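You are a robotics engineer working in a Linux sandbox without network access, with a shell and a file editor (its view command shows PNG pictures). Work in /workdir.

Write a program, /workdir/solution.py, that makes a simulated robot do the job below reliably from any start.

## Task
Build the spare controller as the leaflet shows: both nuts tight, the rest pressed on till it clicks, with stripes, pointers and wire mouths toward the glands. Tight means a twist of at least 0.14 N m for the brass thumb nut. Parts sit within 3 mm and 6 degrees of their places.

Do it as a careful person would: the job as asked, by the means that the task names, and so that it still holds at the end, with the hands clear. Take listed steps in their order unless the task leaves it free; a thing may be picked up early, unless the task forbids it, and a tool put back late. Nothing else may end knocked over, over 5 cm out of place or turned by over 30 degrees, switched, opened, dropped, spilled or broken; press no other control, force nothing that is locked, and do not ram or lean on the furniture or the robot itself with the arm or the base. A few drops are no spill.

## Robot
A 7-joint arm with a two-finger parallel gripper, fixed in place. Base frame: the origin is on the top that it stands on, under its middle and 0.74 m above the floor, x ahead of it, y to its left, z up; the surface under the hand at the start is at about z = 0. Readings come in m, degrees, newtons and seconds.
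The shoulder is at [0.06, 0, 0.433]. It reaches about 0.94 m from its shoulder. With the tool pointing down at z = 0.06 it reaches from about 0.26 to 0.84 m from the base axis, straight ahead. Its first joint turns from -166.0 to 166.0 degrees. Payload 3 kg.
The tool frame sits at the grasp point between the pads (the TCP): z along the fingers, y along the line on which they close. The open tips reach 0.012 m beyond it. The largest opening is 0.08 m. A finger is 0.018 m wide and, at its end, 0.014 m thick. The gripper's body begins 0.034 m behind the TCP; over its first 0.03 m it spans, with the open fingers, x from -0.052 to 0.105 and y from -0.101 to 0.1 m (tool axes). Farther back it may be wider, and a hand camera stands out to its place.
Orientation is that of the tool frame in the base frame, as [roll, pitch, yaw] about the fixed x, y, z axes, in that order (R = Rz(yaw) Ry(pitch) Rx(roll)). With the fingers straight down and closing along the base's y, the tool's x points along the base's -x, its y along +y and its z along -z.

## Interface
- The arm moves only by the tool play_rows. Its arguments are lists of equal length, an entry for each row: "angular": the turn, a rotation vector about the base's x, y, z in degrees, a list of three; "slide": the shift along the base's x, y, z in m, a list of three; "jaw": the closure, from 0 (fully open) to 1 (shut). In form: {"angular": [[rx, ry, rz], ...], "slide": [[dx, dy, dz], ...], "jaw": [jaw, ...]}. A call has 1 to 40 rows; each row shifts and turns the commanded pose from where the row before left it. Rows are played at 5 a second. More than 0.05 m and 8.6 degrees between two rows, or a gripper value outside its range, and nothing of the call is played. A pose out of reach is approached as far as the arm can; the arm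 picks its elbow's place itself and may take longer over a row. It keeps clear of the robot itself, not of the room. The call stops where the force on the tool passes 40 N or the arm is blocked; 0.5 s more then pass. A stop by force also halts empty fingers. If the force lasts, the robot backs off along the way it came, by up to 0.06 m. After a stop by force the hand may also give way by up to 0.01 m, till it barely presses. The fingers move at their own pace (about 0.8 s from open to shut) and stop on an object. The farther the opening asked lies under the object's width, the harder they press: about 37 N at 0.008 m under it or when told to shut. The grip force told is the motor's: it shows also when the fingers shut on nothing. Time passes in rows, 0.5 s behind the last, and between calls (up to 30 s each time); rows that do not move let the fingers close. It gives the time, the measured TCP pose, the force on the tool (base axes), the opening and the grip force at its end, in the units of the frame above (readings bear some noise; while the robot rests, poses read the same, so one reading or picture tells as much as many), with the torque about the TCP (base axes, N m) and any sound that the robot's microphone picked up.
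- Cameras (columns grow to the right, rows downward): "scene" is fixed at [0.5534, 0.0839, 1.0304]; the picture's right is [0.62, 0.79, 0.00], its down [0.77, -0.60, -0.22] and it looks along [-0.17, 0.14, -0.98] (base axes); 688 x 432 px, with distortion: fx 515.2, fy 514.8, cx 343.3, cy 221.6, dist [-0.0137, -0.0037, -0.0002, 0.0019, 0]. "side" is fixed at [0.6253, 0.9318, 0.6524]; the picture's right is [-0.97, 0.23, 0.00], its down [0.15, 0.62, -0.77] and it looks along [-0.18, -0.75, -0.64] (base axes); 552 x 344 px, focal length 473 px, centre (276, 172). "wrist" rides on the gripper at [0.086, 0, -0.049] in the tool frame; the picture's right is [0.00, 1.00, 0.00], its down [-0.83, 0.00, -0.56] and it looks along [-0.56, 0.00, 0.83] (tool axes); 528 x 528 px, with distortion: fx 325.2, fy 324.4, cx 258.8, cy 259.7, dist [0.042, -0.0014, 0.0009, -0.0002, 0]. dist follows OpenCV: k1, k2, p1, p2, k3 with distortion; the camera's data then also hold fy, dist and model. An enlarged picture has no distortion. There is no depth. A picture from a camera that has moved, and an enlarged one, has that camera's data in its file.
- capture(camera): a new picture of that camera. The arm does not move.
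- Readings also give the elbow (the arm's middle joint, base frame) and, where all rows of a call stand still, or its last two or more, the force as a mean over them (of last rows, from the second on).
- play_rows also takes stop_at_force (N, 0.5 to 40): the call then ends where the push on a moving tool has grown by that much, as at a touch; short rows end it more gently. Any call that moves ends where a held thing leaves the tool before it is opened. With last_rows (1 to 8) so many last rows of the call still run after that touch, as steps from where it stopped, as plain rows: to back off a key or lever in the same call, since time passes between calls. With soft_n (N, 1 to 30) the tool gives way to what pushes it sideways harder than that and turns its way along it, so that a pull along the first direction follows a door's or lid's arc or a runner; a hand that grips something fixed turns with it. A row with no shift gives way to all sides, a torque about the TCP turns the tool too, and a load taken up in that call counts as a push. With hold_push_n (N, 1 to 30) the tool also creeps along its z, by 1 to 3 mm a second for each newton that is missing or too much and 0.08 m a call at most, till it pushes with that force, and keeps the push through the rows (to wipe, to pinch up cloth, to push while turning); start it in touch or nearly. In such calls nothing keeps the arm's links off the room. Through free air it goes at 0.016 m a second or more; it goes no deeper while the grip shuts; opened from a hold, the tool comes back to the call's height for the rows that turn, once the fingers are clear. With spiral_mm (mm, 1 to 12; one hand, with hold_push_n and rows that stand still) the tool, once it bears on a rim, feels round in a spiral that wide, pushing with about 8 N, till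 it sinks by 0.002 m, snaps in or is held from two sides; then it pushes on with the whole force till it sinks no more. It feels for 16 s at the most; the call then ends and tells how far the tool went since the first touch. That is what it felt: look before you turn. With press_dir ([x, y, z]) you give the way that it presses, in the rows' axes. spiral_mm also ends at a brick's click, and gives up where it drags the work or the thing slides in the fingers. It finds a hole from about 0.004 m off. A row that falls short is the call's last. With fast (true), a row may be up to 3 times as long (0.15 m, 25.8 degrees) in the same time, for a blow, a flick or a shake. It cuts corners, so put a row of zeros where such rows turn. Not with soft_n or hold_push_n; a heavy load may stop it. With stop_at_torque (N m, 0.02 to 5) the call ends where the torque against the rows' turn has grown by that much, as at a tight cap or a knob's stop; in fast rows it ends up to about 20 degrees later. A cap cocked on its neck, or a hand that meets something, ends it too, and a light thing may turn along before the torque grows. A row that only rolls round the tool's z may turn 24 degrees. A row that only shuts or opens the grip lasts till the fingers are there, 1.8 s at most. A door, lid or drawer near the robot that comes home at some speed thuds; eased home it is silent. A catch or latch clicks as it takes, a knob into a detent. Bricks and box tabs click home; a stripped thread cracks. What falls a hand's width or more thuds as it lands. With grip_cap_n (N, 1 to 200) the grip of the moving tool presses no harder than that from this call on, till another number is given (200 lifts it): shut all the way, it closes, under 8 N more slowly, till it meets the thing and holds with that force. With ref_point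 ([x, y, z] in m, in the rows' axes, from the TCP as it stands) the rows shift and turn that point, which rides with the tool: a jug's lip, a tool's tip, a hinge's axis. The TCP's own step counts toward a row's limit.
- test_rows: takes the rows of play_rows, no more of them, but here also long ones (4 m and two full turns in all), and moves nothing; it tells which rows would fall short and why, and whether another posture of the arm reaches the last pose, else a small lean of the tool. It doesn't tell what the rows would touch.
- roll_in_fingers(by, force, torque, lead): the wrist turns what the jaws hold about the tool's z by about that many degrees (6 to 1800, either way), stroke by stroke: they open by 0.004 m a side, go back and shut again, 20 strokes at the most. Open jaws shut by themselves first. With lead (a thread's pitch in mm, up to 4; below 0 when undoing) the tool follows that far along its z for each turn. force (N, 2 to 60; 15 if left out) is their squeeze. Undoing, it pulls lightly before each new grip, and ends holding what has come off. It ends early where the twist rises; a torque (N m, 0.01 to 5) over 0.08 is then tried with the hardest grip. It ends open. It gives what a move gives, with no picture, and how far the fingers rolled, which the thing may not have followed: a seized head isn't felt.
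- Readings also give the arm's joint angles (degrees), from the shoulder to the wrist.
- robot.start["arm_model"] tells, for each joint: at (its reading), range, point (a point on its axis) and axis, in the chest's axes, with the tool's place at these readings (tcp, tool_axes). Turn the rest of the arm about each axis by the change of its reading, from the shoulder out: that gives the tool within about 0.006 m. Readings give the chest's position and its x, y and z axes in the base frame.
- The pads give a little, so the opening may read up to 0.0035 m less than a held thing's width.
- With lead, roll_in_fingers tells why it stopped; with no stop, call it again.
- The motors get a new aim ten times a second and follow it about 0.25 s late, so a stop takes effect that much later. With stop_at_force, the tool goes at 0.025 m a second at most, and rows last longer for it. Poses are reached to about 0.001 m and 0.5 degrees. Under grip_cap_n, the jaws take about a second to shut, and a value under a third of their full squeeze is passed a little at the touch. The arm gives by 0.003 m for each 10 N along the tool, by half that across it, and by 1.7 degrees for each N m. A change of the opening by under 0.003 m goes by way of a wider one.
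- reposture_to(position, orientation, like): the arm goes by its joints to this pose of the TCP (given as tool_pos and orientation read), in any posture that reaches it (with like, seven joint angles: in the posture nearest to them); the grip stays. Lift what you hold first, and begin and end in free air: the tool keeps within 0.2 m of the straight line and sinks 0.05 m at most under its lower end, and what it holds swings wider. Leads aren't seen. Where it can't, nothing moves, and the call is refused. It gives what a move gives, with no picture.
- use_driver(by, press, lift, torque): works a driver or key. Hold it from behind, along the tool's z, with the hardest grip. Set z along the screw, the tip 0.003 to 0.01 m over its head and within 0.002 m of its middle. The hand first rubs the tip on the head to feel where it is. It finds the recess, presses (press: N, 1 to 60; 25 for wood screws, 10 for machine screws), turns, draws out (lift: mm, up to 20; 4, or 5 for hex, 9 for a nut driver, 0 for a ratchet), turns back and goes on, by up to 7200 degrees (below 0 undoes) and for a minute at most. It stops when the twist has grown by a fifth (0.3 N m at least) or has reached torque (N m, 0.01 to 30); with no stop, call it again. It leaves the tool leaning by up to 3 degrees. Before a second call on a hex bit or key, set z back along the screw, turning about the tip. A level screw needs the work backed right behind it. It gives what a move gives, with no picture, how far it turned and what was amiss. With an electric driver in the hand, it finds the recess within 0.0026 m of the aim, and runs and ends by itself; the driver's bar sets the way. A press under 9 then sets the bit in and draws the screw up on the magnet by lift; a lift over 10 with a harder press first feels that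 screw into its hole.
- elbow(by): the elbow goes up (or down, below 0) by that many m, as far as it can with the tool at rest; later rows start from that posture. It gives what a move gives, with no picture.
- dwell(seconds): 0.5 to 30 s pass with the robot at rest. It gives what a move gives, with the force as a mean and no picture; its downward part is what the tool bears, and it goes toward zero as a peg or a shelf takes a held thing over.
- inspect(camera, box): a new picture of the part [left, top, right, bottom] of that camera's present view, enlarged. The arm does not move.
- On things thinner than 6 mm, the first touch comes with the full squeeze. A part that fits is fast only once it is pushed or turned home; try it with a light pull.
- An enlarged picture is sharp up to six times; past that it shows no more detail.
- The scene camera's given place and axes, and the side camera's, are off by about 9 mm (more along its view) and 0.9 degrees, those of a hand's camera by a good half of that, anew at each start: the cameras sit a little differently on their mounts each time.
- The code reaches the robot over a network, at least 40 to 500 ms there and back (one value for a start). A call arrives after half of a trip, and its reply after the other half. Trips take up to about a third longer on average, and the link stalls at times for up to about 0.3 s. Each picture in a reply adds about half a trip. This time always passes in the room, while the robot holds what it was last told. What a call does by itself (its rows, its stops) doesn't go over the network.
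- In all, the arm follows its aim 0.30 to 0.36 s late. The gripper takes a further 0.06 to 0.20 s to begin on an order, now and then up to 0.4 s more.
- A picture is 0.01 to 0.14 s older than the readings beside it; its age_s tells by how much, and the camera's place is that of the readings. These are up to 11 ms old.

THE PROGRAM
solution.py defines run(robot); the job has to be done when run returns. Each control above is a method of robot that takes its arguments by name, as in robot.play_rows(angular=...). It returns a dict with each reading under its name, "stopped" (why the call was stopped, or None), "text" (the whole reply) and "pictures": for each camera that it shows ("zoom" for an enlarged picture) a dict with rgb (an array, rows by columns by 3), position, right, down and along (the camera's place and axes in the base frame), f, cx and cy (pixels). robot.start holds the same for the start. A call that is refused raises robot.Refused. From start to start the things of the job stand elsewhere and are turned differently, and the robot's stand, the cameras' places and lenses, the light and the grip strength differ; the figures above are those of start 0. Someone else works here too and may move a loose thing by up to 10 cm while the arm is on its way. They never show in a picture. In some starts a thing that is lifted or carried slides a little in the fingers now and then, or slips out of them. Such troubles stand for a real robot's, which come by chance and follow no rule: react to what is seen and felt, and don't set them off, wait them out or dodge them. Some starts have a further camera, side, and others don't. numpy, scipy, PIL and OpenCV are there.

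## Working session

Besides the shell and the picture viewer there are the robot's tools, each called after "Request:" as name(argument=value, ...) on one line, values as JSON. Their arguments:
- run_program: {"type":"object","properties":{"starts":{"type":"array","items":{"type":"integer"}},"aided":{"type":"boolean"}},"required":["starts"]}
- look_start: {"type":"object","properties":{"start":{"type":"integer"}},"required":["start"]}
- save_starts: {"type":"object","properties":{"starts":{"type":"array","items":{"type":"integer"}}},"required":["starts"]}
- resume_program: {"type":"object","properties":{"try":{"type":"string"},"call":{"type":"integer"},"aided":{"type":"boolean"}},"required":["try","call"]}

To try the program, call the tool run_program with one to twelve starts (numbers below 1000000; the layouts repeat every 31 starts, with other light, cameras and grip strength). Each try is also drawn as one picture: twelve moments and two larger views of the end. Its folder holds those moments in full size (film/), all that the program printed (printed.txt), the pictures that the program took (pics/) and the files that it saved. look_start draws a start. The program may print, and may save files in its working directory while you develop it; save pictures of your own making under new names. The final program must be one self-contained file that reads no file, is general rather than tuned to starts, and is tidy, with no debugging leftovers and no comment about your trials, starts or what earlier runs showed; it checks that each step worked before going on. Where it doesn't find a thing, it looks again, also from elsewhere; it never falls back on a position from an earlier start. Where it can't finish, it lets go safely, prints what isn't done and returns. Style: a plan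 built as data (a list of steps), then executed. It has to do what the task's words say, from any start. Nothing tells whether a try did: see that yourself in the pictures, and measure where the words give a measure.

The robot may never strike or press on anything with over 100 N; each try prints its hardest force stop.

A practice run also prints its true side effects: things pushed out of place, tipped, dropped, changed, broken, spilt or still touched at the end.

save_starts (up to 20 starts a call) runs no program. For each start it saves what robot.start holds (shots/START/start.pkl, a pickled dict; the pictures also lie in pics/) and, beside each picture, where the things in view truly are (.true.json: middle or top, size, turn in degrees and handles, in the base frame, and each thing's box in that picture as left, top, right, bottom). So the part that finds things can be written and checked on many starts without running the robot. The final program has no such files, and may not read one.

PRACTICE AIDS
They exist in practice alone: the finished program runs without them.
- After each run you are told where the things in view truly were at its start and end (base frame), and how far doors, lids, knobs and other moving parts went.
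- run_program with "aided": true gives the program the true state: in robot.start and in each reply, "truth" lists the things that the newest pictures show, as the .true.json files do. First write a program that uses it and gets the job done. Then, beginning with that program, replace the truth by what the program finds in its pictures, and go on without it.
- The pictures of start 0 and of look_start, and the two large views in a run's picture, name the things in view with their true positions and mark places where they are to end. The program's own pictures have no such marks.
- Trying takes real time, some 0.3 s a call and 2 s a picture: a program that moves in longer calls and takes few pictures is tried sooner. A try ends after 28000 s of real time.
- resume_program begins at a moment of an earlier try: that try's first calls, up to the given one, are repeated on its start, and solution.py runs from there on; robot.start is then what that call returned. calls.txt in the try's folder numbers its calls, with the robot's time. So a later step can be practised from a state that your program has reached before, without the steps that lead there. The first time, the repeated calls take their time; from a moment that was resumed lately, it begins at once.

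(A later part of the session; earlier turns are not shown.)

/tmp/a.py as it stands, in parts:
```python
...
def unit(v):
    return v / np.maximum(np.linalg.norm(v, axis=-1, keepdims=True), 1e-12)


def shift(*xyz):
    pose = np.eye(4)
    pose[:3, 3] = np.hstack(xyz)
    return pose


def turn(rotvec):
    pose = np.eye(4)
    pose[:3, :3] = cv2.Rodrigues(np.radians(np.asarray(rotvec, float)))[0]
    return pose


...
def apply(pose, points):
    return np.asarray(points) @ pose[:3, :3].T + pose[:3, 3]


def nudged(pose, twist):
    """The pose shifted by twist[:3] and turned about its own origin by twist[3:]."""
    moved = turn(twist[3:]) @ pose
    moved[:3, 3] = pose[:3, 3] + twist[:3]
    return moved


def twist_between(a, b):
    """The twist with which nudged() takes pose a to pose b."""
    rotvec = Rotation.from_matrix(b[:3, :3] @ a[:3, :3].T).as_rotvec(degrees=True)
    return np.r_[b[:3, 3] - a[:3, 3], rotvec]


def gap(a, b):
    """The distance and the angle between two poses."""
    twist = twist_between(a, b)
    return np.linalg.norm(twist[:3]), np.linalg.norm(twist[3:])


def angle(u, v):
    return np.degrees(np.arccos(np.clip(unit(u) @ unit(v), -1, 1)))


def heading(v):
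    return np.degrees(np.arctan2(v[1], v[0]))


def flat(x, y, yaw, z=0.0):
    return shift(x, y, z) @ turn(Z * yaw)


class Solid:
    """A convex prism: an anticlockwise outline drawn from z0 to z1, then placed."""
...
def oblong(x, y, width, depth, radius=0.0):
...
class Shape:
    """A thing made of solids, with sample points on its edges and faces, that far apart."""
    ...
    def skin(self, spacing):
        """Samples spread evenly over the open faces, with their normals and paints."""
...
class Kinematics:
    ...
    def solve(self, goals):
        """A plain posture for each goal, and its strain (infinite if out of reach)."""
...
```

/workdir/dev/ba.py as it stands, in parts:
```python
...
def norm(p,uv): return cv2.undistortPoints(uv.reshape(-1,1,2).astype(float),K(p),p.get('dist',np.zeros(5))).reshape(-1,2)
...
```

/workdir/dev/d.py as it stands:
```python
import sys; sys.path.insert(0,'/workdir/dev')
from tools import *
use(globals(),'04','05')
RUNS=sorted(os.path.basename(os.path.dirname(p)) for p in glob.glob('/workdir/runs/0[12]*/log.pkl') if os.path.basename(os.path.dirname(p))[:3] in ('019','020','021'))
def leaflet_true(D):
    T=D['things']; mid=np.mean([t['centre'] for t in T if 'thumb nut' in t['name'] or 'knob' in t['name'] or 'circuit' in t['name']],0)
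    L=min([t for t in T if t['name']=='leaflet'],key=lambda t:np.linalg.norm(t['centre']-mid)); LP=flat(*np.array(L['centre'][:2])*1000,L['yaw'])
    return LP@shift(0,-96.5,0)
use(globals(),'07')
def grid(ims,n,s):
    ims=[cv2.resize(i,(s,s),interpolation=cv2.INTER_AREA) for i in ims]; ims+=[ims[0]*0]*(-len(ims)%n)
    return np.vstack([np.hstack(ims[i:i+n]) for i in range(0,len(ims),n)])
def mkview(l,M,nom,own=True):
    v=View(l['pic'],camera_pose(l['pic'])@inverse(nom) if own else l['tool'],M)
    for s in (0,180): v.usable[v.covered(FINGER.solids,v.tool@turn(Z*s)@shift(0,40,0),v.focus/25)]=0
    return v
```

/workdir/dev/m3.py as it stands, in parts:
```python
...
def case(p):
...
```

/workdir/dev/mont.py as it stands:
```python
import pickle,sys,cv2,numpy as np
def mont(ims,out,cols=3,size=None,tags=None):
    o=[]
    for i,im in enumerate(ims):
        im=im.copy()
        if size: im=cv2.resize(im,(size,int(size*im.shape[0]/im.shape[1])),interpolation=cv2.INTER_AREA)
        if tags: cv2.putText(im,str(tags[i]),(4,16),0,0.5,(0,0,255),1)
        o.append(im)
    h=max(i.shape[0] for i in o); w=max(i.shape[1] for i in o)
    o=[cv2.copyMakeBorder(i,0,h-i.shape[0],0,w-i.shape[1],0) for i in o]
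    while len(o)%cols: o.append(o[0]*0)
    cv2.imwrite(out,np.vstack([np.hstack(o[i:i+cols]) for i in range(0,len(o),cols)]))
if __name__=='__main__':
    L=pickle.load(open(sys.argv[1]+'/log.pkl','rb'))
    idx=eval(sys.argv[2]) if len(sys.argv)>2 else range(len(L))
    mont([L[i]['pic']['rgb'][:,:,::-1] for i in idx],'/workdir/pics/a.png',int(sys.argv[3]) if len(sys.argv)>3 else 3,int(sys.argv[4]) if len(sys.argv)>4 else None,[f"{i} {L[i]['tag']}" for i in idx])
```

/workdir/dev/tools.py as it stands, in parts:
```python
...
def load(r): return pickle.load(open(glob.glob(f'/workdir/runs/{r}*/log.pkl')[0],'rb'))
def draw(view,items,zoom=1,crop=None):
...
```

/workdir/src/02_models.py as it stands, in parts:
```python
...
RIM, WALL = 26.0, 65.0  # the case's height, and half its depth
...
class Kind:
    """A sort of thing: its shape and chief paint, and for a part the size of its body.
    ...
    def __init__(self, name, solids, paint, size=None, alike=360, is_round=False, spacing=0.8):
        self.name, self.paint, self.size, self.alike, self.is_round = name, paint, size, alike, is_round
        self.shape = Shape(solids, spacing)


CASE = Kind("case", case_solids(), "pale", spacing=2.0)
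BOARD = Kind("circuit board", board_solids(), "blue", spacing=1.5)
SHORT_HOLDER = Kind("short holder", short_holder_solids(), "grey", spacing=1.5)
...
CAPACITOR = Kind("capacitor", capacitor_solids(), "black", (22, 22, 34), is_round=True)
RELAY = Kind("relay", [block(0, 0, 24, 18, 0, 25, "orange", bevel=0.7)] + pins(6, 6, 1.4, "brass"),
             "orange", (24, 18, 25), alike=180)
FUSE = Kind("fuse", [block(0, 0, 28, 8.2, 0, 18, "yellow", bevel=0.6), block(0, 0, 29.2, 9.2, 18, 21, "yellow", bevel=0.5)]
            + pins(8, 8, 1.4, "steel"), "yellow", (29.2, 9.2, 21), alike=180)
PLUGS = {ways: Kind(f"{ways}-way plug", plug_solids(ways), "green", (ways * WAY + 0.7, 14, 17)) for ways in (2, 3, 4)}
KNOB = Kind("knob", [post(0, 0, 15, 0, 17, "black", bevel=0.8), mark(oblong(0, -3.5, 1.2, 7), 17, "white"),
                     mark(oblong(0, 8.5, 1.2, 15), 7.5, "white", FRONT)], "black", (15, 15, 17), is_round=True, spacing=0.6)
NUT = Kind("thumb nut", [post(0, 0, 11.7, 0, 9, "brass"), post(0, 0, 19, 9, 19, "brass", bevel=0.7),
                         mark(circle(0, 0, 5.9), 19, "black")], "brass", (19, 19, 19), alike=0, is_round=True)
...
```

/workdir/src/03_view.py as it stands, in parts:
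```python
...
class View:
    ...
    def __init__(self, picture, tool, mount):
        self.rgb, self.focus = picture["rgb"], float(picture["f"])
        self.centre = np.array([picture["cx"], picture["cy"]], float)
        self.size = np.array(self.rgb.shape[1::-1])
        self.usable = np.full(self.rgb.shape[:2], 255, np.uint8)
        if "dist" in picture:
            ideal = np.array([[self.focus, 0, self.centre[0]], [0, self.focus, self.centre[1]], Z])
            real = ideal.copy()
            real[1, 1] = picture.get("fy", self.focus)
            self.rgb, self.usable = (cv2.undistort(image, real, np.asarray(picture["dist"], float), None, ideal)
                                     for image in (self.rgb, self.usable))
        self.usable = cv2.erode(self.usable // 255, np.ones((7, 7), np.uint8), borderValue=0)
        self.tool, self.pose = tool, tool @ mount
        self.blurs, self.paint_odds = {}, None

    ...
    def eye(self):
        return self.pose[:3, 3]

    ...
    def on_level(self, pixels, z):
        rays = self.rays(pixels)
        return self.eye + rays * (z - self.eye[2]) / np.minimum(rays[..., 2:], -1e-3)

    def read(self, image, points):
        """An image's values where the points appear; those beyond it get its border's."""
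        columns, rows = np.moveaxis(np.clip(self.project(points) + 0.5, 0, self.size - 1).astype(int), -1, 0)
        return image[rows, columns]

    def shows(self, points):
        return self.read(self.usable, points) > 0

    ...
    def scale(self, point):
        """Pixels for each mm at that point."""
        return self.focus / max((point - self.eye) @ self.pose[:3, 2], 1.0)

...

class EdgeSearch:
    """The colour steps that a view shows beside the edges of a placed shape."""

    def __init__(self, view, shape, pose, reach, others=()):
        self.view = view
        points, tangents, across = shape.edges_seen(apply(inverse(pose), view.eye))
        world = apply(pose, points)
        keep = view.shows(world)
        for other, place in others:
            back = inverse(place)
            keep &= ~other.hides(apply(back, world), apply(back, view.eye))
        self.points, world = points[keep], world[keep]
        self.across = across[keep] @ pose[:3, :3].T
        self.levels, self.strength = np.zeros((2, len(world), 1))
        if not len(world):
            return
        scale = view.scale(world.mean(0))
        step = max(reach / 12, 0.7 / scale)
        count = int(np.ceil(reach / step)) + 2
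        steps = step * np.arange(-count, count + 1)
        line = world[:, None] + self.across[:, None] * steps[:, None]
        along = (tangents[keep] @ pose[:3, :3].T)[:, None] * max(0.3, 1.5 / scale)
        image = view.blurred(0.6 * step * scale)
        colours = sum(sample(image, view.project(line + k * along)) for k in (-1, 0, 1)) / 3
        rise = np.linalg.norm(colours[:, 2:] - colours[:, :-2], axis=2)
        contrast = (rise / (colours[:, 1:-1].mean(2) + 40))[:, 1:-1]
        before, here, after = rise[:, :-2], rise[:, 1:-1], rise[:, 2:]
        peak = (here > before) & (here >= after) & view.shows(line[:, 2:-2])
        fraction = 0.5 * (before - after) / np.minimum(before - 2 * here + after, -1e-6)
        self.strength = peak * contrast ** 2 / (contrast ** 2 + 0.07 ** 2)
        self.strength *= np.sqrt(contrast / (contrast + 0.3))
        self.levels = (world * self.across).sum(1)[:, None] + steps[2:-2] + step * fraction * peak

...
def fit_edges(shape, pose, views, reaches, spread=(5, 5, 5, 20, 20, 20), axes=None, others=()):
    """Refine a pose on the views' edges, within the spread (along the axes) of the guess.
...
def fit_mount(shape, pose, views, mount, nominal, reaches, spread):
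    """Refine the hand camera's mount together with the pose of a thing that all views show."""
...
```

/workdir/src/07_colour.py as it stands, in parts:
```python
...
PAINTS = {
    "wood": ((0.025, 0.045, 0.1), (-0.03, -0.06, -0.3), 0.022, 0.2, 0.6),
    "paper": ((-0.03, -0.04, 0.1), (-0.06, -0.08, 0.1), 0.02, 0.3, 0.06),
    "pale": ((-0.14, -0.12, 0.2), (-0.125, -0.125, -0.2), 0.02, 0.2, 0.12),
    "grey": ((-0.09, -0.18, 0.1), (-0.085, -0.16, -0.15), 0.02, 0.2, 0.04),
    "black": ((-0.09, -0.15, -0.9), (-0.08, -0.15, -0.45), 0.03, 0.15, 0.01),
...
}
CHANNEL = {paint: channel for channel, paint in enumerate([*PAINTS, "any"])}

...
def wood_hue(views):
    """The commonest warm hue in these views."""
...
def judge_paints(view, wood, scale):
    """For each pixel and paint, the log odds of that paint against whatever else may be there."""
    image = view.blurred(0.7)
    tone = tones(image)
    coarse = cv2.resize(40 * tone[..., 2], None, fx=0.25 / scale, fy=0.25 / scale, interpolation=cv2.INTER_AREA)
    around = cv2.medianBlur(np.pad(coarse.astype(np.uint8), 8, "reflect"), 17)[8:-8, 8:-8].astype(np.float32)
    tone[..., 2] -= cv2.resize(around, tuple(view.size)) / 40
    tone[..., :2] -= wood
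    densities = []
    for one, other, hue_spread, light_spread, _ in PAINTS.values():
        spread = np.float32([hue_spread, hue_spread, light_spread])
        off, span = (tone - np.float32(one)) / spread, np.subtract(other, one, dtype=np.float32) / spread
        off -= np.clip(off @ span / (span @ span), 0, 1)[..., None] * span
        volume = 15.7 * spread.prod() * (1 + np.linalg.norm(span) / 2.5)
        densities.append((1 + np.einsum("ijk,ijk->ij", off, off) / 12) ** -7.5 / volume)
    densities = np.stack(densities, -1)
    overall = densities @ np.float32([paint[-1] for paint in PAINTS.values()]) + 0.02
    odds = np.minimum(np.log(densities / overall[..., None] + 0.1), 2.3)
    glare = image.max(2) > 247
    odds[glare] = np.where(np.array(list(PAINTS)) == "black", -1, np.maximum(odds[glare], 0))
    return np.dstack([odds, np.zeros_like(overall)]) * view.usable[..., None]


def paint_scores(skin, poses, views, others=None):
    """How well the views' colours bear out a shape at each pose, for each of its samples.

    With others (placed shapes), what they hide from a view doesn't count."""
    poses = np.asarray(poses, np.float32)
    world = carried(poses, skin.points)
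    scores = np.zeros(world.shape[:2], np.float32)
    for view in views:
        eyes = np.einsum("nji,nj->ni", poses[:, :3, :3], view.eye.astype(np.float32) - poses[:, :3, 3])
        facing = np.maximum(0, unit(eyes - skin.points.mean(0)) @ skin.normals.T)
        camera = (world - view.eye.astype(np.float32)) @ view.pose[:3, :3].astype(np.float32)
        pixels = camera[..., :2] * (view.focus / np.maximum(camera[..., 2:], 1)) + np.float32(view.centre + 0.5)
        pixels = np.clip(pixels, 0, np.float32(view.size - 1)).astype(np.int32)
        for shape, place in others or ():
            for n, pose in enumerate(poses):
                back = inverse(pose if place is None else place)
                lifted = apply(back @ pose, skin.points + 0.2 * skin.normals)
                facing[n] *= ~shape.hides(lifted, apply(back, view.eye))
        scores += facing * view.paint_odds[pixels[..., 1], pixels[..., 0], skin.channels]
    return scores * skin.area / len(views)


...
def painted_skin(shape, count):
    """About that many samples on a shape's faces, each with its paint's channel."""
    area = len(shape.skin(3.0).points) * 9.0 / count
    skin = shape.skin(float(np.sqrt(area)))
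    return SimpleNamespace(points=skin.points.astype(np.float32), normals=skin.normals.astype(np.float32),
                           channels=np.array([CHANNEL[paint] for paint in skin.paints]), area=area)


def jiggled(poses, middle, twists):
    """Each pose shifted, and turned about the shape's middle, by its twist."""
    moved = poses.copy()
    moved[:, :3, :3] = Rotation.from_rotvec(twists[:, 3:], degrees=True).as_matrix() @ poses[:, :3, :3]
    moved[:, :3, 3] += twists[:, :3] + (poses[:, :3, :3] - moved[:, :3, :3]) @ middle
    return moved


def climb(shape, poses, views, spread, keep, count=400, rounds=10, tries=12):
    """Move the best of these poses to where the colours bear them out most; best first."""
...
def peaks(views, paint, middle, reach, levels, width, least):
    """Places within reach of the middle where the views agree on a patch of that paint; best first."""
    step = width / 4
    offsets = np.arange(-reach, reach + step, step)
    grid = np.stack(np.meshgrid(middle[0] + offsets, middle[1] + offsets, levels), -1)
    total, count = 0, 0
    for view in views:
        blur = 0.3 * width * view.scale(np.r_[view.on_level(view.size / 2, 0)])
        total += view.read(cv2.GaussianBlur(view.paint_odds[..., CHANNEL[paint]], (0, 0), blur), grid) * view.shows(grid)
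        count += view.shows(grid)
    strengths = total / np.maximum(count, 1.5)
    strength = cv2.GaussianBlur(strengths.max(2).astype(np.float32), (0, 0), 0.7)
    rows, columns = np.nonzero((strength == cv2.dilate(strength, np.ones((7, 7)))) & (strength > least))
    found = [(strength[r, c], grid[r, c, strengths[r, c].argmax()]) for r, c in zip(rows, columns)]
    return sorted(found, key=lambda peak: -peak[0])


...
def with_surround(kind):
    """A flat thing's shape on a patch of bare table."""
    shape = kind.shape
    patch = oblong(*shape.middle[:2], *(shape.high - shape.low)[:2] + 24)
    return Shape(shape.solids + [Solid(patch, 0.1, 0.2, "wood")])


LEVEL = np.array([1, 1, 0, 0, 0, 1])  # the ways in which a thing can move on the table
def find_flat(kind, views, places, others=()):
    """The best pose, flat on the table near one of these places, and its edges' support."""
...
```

View /tmp/a.png

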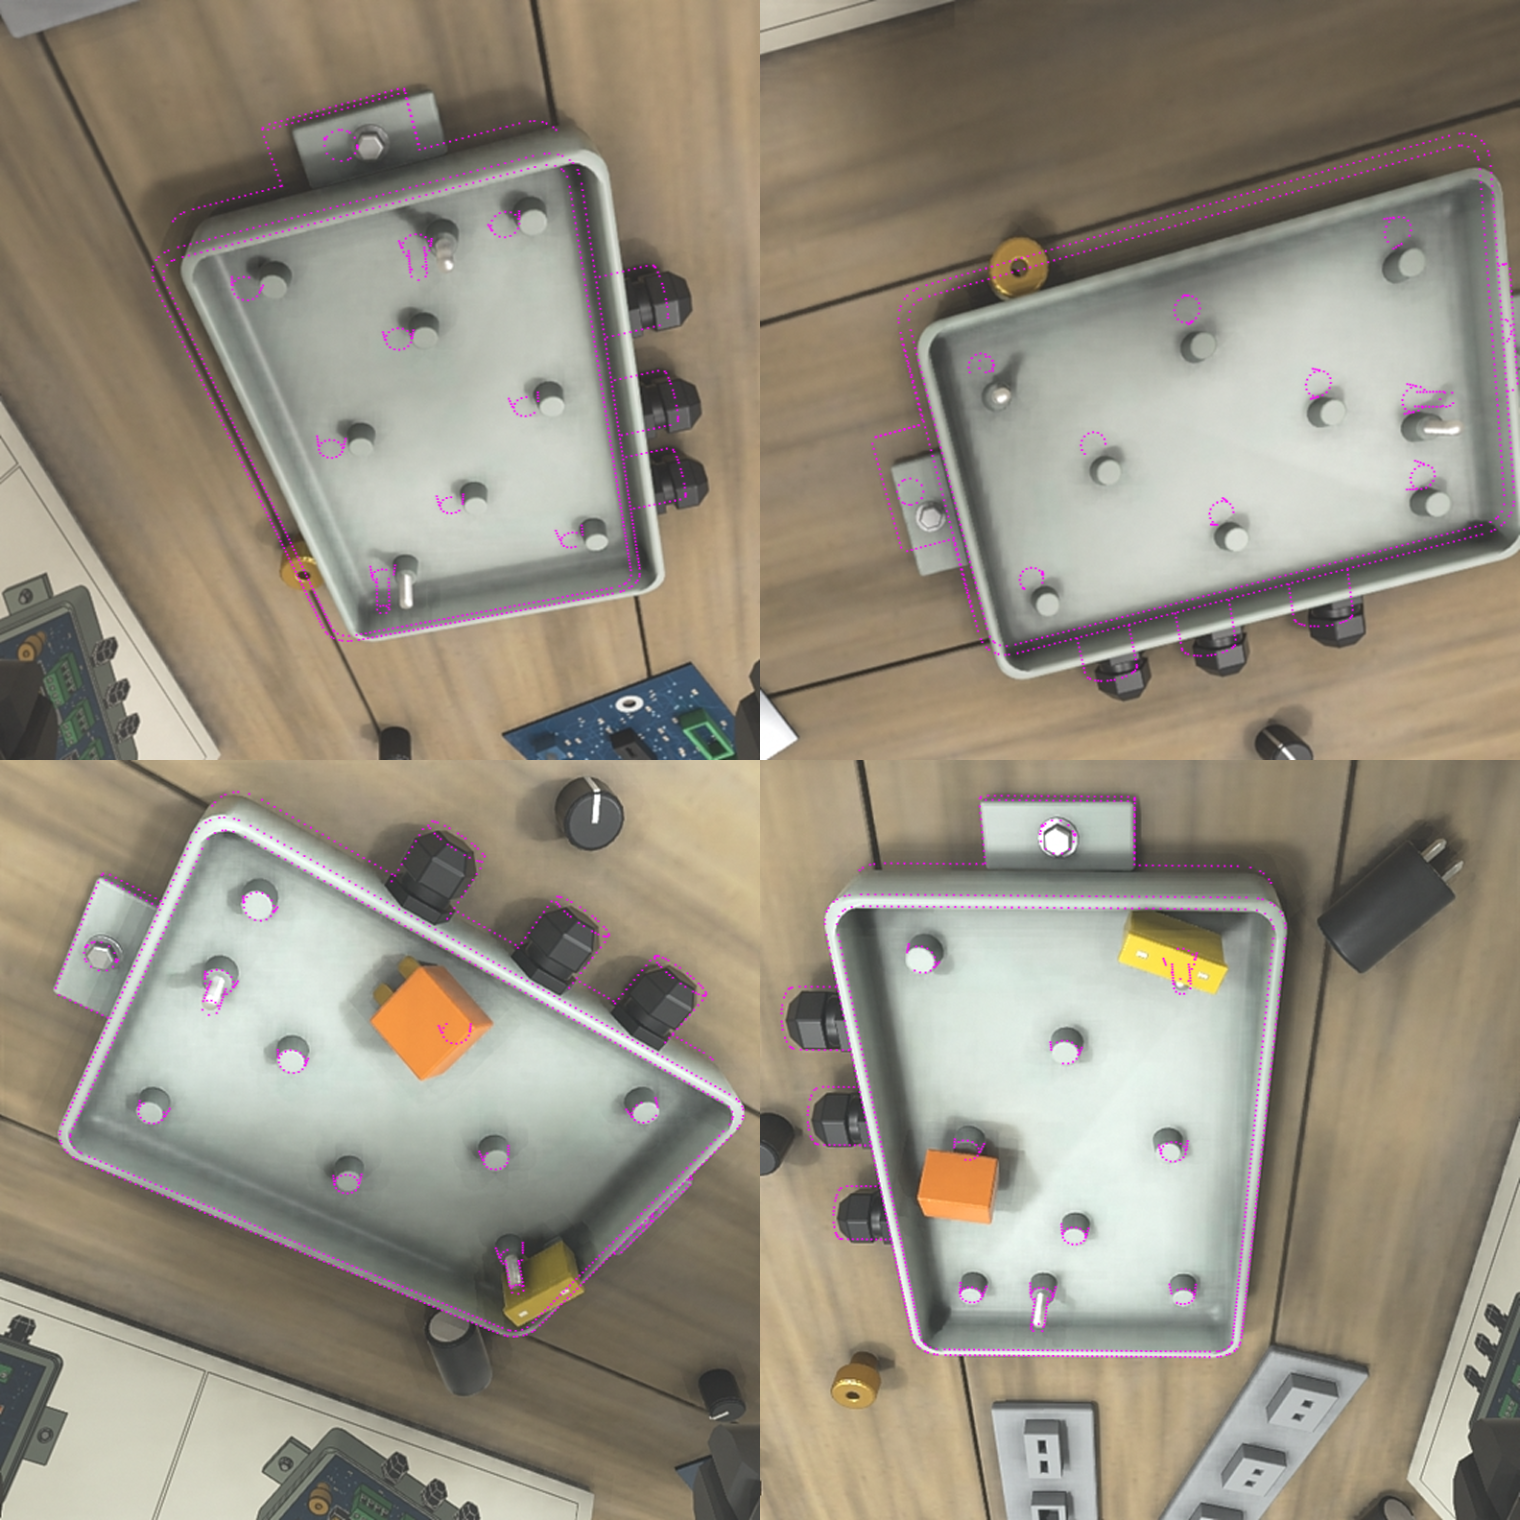

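```bash
cd /workdir; python - <<'E'
s=open('src/03_view.py').read()
s=s.replace("rise = np.linalg.norm(colours[:, 2:] - colours[:, :-2], axis=2)","rise = np.linalg.norm((colours[:, 2:] - colours[:, :-2]) @ CONTRASTS, axis=2)")
s=s.replace("class EdgeSearch:","CONTRASTS = np.array([[0.58, 2, 0], [0.58, -2, 2], [0.58, 0, -2]])  # a change of hue counts more than a shadow\n\n\nclass EdgeSearch:")
open('src/03_view.py','w').write(s)
E
cat >> src/07_colour.py <<'E'


def calibrate(pose, near, far, nominal):
    """The case's pose and the camera's mount, from near and far views of the case."""
    seen = [climb(with_surround(CASE), pose[None], [view], np.array([5, 5, 5, 0, 0, 1]), (1, 1), 3000, 14, 24)[0][0]
            for view in near]
    twists = np.array([twist_between(pose, one) for one in seen])
    slopes = np.concatenate([np.c_[np.eye(3)[:, :2], -view.tool[:3, :3]] for view in near])
    shifts = np.linalg.solve(slopes.T @ slopes + 0.03 * np.eye(5), slopes.T @ twists[:, :3].ravel())
    pose, mount = nudged(pose, np.r_[shifts[:2], 0, 0, 0, twists[:, 5].mean()]), shift(shifts[2:]) @ nominal
    for view in near + far:
        view.pose = view.tool @ mount
    pose, mount, _ = fit_mount(CASE.shape, pose, near, mount, nominal, (4, 3, 2), 10 * LEVEL + 1e-3)
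    for view in far:
        view.pose = view.tool @ mount
    return fit_mount(CASE.shape, pose, near + far, mount, nominal, (3, 2, 1.5, 1, 0.7), 10 * LEVEL + 1e-3)
E
cat > dev/v5.py <<'E'
from d import *
import tools,time
for r in RUNS:
    D=load(r); L=D['log']; M=D['mount']; S=[mkview(l,M,M) for l in L if l['tag']=='survey']; w=wood_hue(S); LP=leaflet_true(D)
    t=time.time()
    for v in S: v.paint_odds=judge_paints(v,w,.68)
    P=peaks(S,'pale',(300,0),700,[10],80,0.3)
    pose0,sup=find_flat(CASE,S,[p for s,p in P[:12]])
    C=[mkview(l,M,M) for l in L if l['tag']=='case']; V=[v for v in S if v.shows(pose0[:3,3])]
    for v in C: v.paint_odds=judge_paints(v,w,v.scale(pose0[:3,3]))
    pose,mount,sup2=calibrate(pose0,C,V,M)
    for v in S: v.pose=v.tool@mount
    off=[np.linalg.norm(twist_between(pose,fit_edges(CASE.shape,pose,[v],(1.5,1),(1,1,1e-3,1e-3,1e-3,1e-3))[0])) for v in C]
    P=peaks(S,'blue',pose[:2,3],600,[3],80,-1.2); b,bs=find_flat(BOARD,S,[p for s,p in P[:4]])
    B=[mkview(l,mount,M) for l in L if l['tag']=='board']; b,bs2=fit_edges(BOARD.shape,b,B,(3,2,1.5,1,.7))
    ob=[np.linalg.norm(twist_between(b,fit_edges(BOARD.shape,b,[v],(1.5,1),(1,1,1e-3,1e-3,1e-3,1e-3))[0])) for v in B]
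    tb=[t for t in D['things'] if 'circuit' in t['name']][0]
    print(r[9:],round(sup,2),round(sup2,3),'mount',twist_between(M,mount).round(1),round(heading(pose[:3,0]),2),np.array(off),'board',round(bs,2),round(bs2,2),twist_between(flat(*np.array(tb['centre'][:2])*1000,tb['yaw']),b).round(1),np.array(ob),round(time.time()-t))
    pickle.dump((mount,pose,w,b),open(f'/tmp/{r}.pkl','wb'))
E
python dev/v5.py
```

```text
64 0.09 0.16 mount [12.4  2.  -7.5 -0.3 -0.2  0. ] -0.07 [0.01 0.33 0.21 0.12] board 0.0 0.0 [ 536.8 -438.3   -0.    -0.    -0.   162.8] [0. 0. 0.] 19
65 0.14 0.184 mount [ 0.4 -4.5 -4.4  0.   0.3 -0.3] 0.04 [0.06 0.32 0.46 0.17] board 0.29 0.24 [-0.1 -0.4  0.4 -0.4  0.  -0. ] [0.29 1.02 0.08] 20
66 0.13 0.106 mount [-1.4  3.2  2.1  0.2  0.3  1. ] -1.05 [1.11 1.23 0.09 0.06] board 0.04 0.0 [-288.8 -407.    -0.     0.     0.   -17.9] [0. 0. 0.] 19
67 0.11 0.14 mount [-1.6 -6.2  2.7  0.   0.2  0.2] 0.13 [0.11 0.64 0.34 0.23] board 0.19 0.26 [-0.3 -0.6  0.3 -0.  -0.2 -0.1] [0.04 0.45 0.98] 20
68 0.09 0.162 mount [ 2.7  6.4 -2.6 -0.  -0.6 -0.7] -89.96 [0.57 0.16 0.05 0.09] board 0.18 0.33 [ 0.9  0.6  0.6 -0.  -0.  -0.1] [0.11 0.2  0.04] 16
69 0.13 0.166 mount [ 0.2  2.9  3.2 -0.  -0.1 -0.3] 0.02 [0.27 0.35 0.09 0.44] board 0.02 0.0 [ 870.1 -713.5    0.    -0.    -0.  -162.5] [0. 0. 0.] 20
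70 0.12 0.159 mount [-0.3 -6.6  1.  -0.2  0.2  0.3] -44.9 [0.21 0.23 0.16 0.33] board 0.08 0.0 [ 646.7 -787.1   -0.    -0.    -0.    63.5] [0. 0. 0.] 20
71 0.12 0.169 mount [-0.6 -2.2 -4.2  0.3  0.1 -0.1] -0.02 [0.24 0.16 0.42 0.25] board 0.01 0.0 [ 825.2 -566.1   -0.    -0.    -0.   110.8] [0. 0. 0.] 21
72 0.12 0.172 mount [ 1.7 -1.1  1.1  0.1  0.5  0.3] -135.0 [0.08 0.27 0.13 0.14] board 0.24 0.31 [ 0.3 -0.8  0.9 -0.1 -0.1  0.2] [0.38 0.08 0.17] 22
73 0.11 0.086 mount [ 2.1 -4.4  1.2 -0.   0.9  0. ] 0.2 [0.14 0.34 0.35 0.12] board 0.13 0.09 [-4.8 -0.8  0.5 -1.  -0.8 -0.3] [0.34 0.21 0.35] 22
```

```bash
cd /workdir; python - <<'E'
s=open('src/07_colour.py').read()
s=s.replace('''enumerate([*PAINTS, "any"])}''','''enumerate([*PAINTS, "not wood", "any"])}''')
s=s.replace('''    """For each pixel and paint, the log odds of that paint against whatever else may be there."""
''','''    """Give each pixel the log odds of each paint; scale is the pixels for each mm of what is looked at."""
''')
s=s.replace('''    return np.dstack([odds, np.zeros_like(overall)]) * view.usable[..., None]
''','''    view.paint_odds = np.dstack([odds, np.minimum(-0.7 - odds[..., 0], 1.2), 0 * overall]) * view.usable[..., None]
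    view.range = view.focus / scale
''')
s=s.replace('''        scores += facing * view.paint_odds[pixels[..., 1], pixels[..., 0], skin.channels]''','''        nearness = np.minimum(view.range / np.maximum(camera[..., 2], 1), 1.3) ** 2
        scores += facing * nearness * view.paint_odds[pixels[..., 1], pixels[..., 0], skin.channels]''')
s=s.replace('''        blur = 0.3 * width * view.scale(np.r_[view.on_level(view.size / 2, 0)])
        total += view.read(cv2.GaussianBlur(view.paint_odds[..., CHANNEL[paint]], (0, 0), blur), grid) * view.shows(grid)
        count += view.shows(grid)
    strengths = total / np.maximum(count, 1.5)''','''        box = (2 * round(0.35 * width * view.focus / view.range) + 1,) * 2
        odds = cv2.blur(cv2.blur(np.maximum(view.paint_odds[..., CHANNEL[paint]], -1), box), box)
        total += view.read(odds, grid) * view.shows(grid)
        count += view.shows(grid)
    strengths = (total - 0.5) / (count + 0.5)''')
s=s.replace("climb(with_surround(CASE), pose[None], [view], np.array([5, 5, 5, 0, 0, 1]), (1, 1), 3000, 14, 24)[0][0]","climb(CASE_BLOCK, pose[None], [view], np.array([5, 5, 5, 0, 0, 1]), (1, 1), 5000, 14, 24)[0][0]")
open('src/07_colour.py','w').write(s)
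s=open('src/02_models.py').read()
s=s.replace('''BOARD = Kind(''','''CASE_BLOCK = Shape([Solid(oblong(0, 0, 192, 2 * WALL, 10), 2, RIM, "not wood")])
BOARD = Kind(''',1)
open('src/02_models.py','w').write(s)
s=open('src/03_view.py').read()
s=s.replace("self.blurs, self.paint_odds = {}, None","self.blurs, self.paint_odds, self.range = {}, None, None")
open('src/03_view.py','w').write(s)
s=open('dev/v5.py').read()
s=s.replace("v.paint_odds=judge","judge").replace("80,-1.2)","70,-.3); pk=np.array([p[0] for p in P[:3]])").replace("round(time.time()-t))","pk)").replace("[10],80,0.3","[10],80,0.5")
open('dev/v5.py','w').write(s)
E
time python dev/v5.py
```

```text
64 0.09 0.16 mount [12.4  2.  -7.6 -0.3 -0.2  0. ] -0.07 [0.02 0.33 0.21 0.12] board 0.22 0.34 [-0.7 -0.3  0.6  0.1  0.  -0.4] [0.1  0.42 0.1 ] [ 0.96 -0.2 ]
65 0.14 0.184 mount [ 0.4 -4.5 -4.4  0.   0.3 -0.3] 0.04 [0.06 0.32 0.46 0.17] board 0.29 0.24 [-0.1 -0.4  0.4 -0.4  0.  -0. ] [0.29 1.02 0.08] [ 1.27 -0.15 -0.16]
66 0.13 0.138 mount [-1.8  0.   2.1  0.3  0.3 -0.1] 0.07 [0.65 0.16 0.21 0.26] board 0.21 0.25 [-1.  -0.2  0.1  0.1  0.1  0.2] [0.18 0.46 0.15] [ 1.4 -0.2]
67 0.11 0.157 mount [-1.8 -6.   3.2  0.   0.2  0.3] 0.0 [0.14 0.12 0.69 0.38] board 0.16 0.33 [-0.2 -0.3  0.2  0.1 -0.3 -0.2] [0.03 0.05 0.9 ] [ 1.14 -0.15 -0.27]
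68 0.09 0.162 mount [ 2.7  6.4 -2.6 -0.  -0.6 -0.7] -89.96 [0.57 0.16 0.05 0.09] board 0.18 0.33 [ 0.9  0.6  0.6 -0.  -0.  -0.1] [0.11 0.2  0.04] [ 1.19 -0.14]
69 0.13 0.166 mount [ 0.2  2.9  3.2 -0.  -0.1 -0.3] 0.02 [0.27 0.35 0.09 0.44] board 0.29 0.32 [ 0.2 -0.6  1.1  0.4  0.   0.3] [0.28 0.09 0.14] [ 1.28 -0.24]
70 0.12 0.159 mount [-0.3 -6.6  1.  -0.2  0.2  0.3] -44.9 [0.21 0.23 0.16 0.33] board 0.3 0.31 [ 0.1  0.   0.4 -0.  -0.  -0.2] [0.09 0.54 0.05] [ 1.03 -0.22]
71 0.12 0.169 mount [-0.6 -2.2 -4.2  0.3  0.1 -0.1] -0.02 [0.24 0.16 0.42 0.25] board 0.24 0.21 [-1.1 -1.7  0.7  0.3  0.3  0.1] [0.25 0.13 0.53] [ 1.43 -0.03]
72 0.12 0.172 mount [ 1.7 -1.1  1.1  0.1  0.5  0.3] -135.0 [0.08 0.27 0.13 0.14] board 0.24 0.31 [ 0.3 -0.8  0.9 -0.1 -0.1  0.2] [0.38 0.09 0.17] [ 0.79  0.73 -0.16]
73 0.11 0.179 mount [-1.3 -3.3 10.   0.   0.3  0.1] 0.1 [0.16 0.24 0.16 0.09] board 0.3 0.25 [ 0.2  0.5  0.1 -0.1 -0.  -0.2] [0.39 0.09 0.47] [ 1.47 -0.09 -0.25]
real	3m4.366s
user	3m23.775s
sys	0m1.879s
```

```bash
cd /workdir; cat >> src/07_colour.py <<'E'


CUBE_TURNS = [turn(rotvec) for rotvec in Rotation.create_group("O").as_rotvec(degrees=True)]
ROUND_TURNS = [turn(X * flip) @ turn(Z * spin) for flip in (0, 180) for spin in range(0, 360, 30)]
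ANY_TURNS = np.array([turn(Z * yaw) @ cube for yaw in range(0, 90, 15) for cube in CUBE_TURNS]
                     + [turn(rotvec) for rotvec in Rotation.random(300, 0).as_rotvec(degrees=True)])


def outline_part(kind, views, place):
    """The pose near that place that the colours alone bear out best, and its score."""
    poses = shift(place) @ ANY_TURNS @ shift(-kind.centre)
    poses, scores = climb(kind.shape, poses, views, np.array([2.5, 2.5, 2.5, 14, 14, 14]), (50, 4), 250, 12, 10)
    return poses[0], scores[0]


def settled(kind, pose):
    """The pose set exactly on a face or flank, if it nearly lies so."""
    up = pose[2, :3]
    rests = [*np.eye(3), *-np.eye(3)] if not kind.is_round else [Z, -Z, unit(up * (1, 1, 0))]
    rest = max(rests, key=lambda rest: rest @ up)
    if angle(rest, up) > 4.5:
        return None
    by = unit(np.cross(pose[:3, :3] @ rest, Z)) * angle(rest, up)
    return jiggled(pose[None], kind.centre, np.r_[0, 0, 0, by][None])[0]


def fit_part(kind, views, pose, others):
    """Which way round a roughly placed part lies and exactly where, and how well that fits."""
    shape, spread = kind.shape, np.array([1, 1, 1, 6, 6, 6])
    turns = np.array(ROUND_TURNS if kind.is_round else CUBE_TURNS)
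    poses = climb(shape, pose @ shift(kind.centre) @ turns @ shift(-kind.centre), views, spread, (24, 8), 900, 7, 8)[0]
    distinct = []
    for pose in poses:
        if all(unlikeness(kind, pose, other) > 25 for other in distinct):
            distinct.append(pose)
    fits = []
    for pose in distinct[:4]:
        pose, support = fit_edges(shape, pose, views, (1.6, 1, 0.7), (2, 2, 2, 10, 10, 10), others=others)
        colour = paint_scores(painted_skin(shape, 6000), [pose], views, [(shape, None), *others]).sum()
        fits.append(SimpleNamespace(kind=kind, pose=pose, support=support, colour=colour))
    return fits


def unlikeness(kind, a, b):
    """The least angle between two poses of a part, allowing for its symmetry."""
    if not kind.alike:
        return angle(a[:3, 2], b[:3, 2])
    return min(gap(a @ turn(Z * spin), b)[1] for spin in range(0, 360, kind.alike))
E
python - <<'E'
s=open('/workdir/src/02_models.py').read()
s=s.replace("""        self.shape = Shape(solids, spacing)
""","""        self.shape = Shape(solids, spacing)
        self.centre = Z * size[2] / 2 if size else self.shape.middle
""")
open('/workdir/src/02_models.py','w').write(s)
E
cat > dev/v7.py <<'E'
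from d import *
import time
KIND={'capac':CAPACITOR,'relay':RELAY,'fuse':FUSE,'two':PLUGS[2],'three':PLUGS[3],'four':PLUGS[4],'knob':KNOB,'nut':NUT}
ims=[];out=[]
for r in RUNS[int(sys.argv[1]):int(sys.argv[2])]:
    D=load(r); L=D['log']; M=D['mount']; mount,case,w,board=pickle.load(open(f'/tmp/{r}.pkl','rb'))
    T=sorted(D['things'],key=lambda t:heading(t['centre']))
    for tag in dict.fromkeys(l['tag'] for l in L if l['tag'][0].isdigit()):
        t=T[int(tag.split()[0])]; p=np.array(t['centre'])*1000; V=[mkview(l,mount,M) for l in L if l['tag']==tag]; kind=[k for n,k in KIND.items() if n in tag][0]
        t0=time.time()
        for v in V: judge_paints(v,w,v.scale(p))
        t1=time.time()
        P=peaks(V,kind.paint,p,21,np.arange(4,36,3),12,-.5)
        if not P: print(r,tag,'no seed'); continue
        s,seed=min(P,key=lambda q:np.linalg.norm(q[1]-p)-10*q[0])
        pose,sc=outline_part(kind,V,seed); t2=time.time()
        F=fit_part(kind,V,pose,[(CASE.shape,case)] if np.linalg.norm(p-case[:3,3])<160 else []); t3=time.time()
        F.sort(key=lambda f:-f.colour*f.support); f=F[0]
        c=apply(f.pose,kind.shape.middle); 
        print(r[9:],kind.name[:5],f'{s:.1f}',(c-p).round(1),round(angle(f.pose[:3,2],Z)),t['tilt'],round((heading(f.pose[:3,0])-t['yaw']+180)%360-180),' '.join(f'{g.colour:.0f}/{g.support:.2f}' for g in F))
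        ims+=[draw(v,[(kind.shape,f.pose)],1,1.25) for v in V]; out.append((r,tag,kind.name,f.pose))
print(t1-t0,t2-t1,t3-t2)
cv2.imwrite(f'/tmp/a{sys.argv[1]}.png',grid(ims,12,130)); pickle.dump(out,open(f'/tmp/fits{sys.argv[1]}.pkl','wb'))
E
export OMP_NUM_THREADS=1 OPENBLAS_NUM_THREADS=1; python dev/v7.py 0 2 > /tmp/o1 & python dev/v7.py 4 6 >/tmp/o2; wait; cat /tmp/o1 /tmp/o2
```

```text
64 relay 1.8 [-0.6  0.4  0.6] 90 90 -180 1936/0.38 1625/0.30 1648/0.18 1592/0.16
64 capac 0.7 [-0.9  0.5 -0.1] 87 90 1 1180/0.23 959/0.25 282/0.14 459/0.08
64 4-way 1.4 [-1.5 -0.6  1.2] 1 0 0 1348/0.31 1088/0.21 1144/0.19 1020/0.11
64 3-way 1.8 [-1.  -1.2  0.7] 90 90 -1 1389/0.25 1280/0.16 1113/0.15 1255/0.12
64 thumb 1.0 [-0.9 -0.7 -0.2] 4 0 27 222/0.22
64 capac 1.8 [-0.5 -0.4  0.5] 89 90 -1 1728/0.29 1700/0.27 1602/0.25 1688/0.22
64 2-way 1.6 [-1.5  0.2  1.2] 2 0 0 877/0.24 725/0.18 691/0.13 575/0.14
64 thumb 1.7 [-0.1 -0.1  9.1] 177 0 -109 608/0.22
64 fuse 1.7 [-0.9  0.4  1.6] 89 89 0 1249/0.36 885/0.20 789/0.11 770/0.08
64 knob 1.4 [-0.7 -0.5  1. ] 1 0 -4 572/0.22 546/0.21 538/0.18 537/0.17
64 knob 1.3 [-1.4 -0.2 -0.1] 2 0 -12 500/0.24 480/0.24 476/0.21 486/0.16
65 fuse 1.8 [-0.3  0.3  0.9] 88 89 180 1466/0.32 1134/0.14 1017/0.11 786/0.09
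65 thumb 1.2 [-0.2  0.5  0.1] 2 0 40 392/0.28
65 4-way 1.6 [-0.1  0.9  0.6] 1 0 0 1416/0.34 1121/0.20 1113/0.17 1022/0.13
65 knob 1.4 [-0.1  0.6 -0.5] 0 0 -5 469/0.24 446/0.24 443/0.21 449/0.20
65 3-way 1.5 [-0.  -0.7  0.4] 3 0 1 981/0.25 788/0.15 674/0.12 629/0.11
65 relay 1.8 [0.3 1.  0.5] 91 90 110 1582/0.26 1617/0.18 1478/0.19 1342/0.15
65 2-way 1.5 [0.3 0.8 1.3] 1 0 2 784/0.26 637/0.22 634/0.21 572/0.16
65 capac 1.1 [0.5 0.7 0.2] 90 90 1 1421/0.27 1198/0.22 436/0.10 432/0.09
65 capac 1.7 [-0.5  0.5  0.4] 90 90 0 1774/0.32 1534/0.28 1588/0.18 1157/0.16
65 knob 1.6 [ 0.1  0.9 -1. ] 5 0 -3 585/0.23 576/0.20 550/0.20 571/0.19
65 thumb 1.3 [-0.3  0.7 -0.5] 3 0 130 501/0.30
0.7388358116149902 0.18892240524291992 0.5025744438171387
68 relay 1.8 [0.1 0.3 0.9] 89 90 180 1626/0.35 1344/0.20 1385/0.12 1375/0.11
68 thumb 1.4 [ 0.2  0.1 -0.2] 3 0 73 482/0.21
68 capac 1.6 [0.6 0.7 0.5] 91 90 2 1150/0.26 831/0.22 696/0.19 622/0.19
68 thumb 1.7 [ 0.5 -0.   0.2] 1 0 -18 613/0.32
68 knob 1.5 [ 1.3 -0.   0.5] 6 0 1 594/0.21 562/0.21 542/0.16 554/0.14
68 capac 1.3 [0.4 0.  0.7] 90 90 0 1214/0.31 912/0.21 318/0.33 293/0.29
68 3-way 1.5 [-0.1 -1.8 -1.1] 10 0 -5 820/0.15 912/0.13 817/0.12 841/0.09
68 4-way 1.5 [1.1 0.1 0.9] 0 0 0 1368/0.38 1096/0.27 1082/0.19 957/0.13
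68 knob 1.3 [ 0.1 -0.3  1.2] 2 0 0 521/0.23 493/0.19 476/0.19 487/0.18
68 2-way 1.5 [0.5 0.4 0.9] 1 0 -1 757/0.29 664/0.20 597/0.19 537/0.17
68 fuse 1.6 [0.6 0.9 0.9] 88 89 0 1235/0.38 890/0.13 860/0.08 768/0.05
69 3-way 1.6 [ 0.1 -0.5  1.4] 0 0 1 1165/0.40 908/0.24 717/0.25 962/0.17
69 2-way 1.5 [ 0.2 -0.6  1.3] 1 0 0 781/0.36 628/0.28 627/0.28 567/0.25
69 4-way 1.4 [ 0.2 -0.9  1.3] 118 0 180 848/0.18 812/0.18 933/0.13 870/0.09
69 thumb 1.3 [-0.3  0.3  0.3] 6 0 177 511/0.24
69 knob 1.6 [ 0.5 -1.4  0.2] 1 0 3 652/0.28 628/0.25 619/0.23 626/0.19
69 thumb 1.2 [ 0.5 -0.8  0.1] 2 0 -38 482/0.21
69 relay 1.8 [-0.6 -0.5  1.3] 56 55 1 1746/0.35 1429/0.27 1533/0.23 1530/0.23
69 capac 1.6 [-0.4 -0.1  0.5] 90 90 -1 1627/0.32 1413/0.28 1402/0.28 1314/0.11
69 fuse 1.6 [-0.5 -0.6  3.1] 12 3 -177 750/0.17 567/0.14 543/0.14 573/0.09
69 capac 1.6 [-0.1 -0.   0.7] 90 90 0 1477/0.25 1500/0.24 1466/0.19 1418/0.11
69 knob 1.5 [-0.5 -0.5  0.8] 7 0 -2 611/0.21 587/0.19 554/0.18 564/0.16
0.6575679779052734 0.17360830307006836 0.43448758125305176
```

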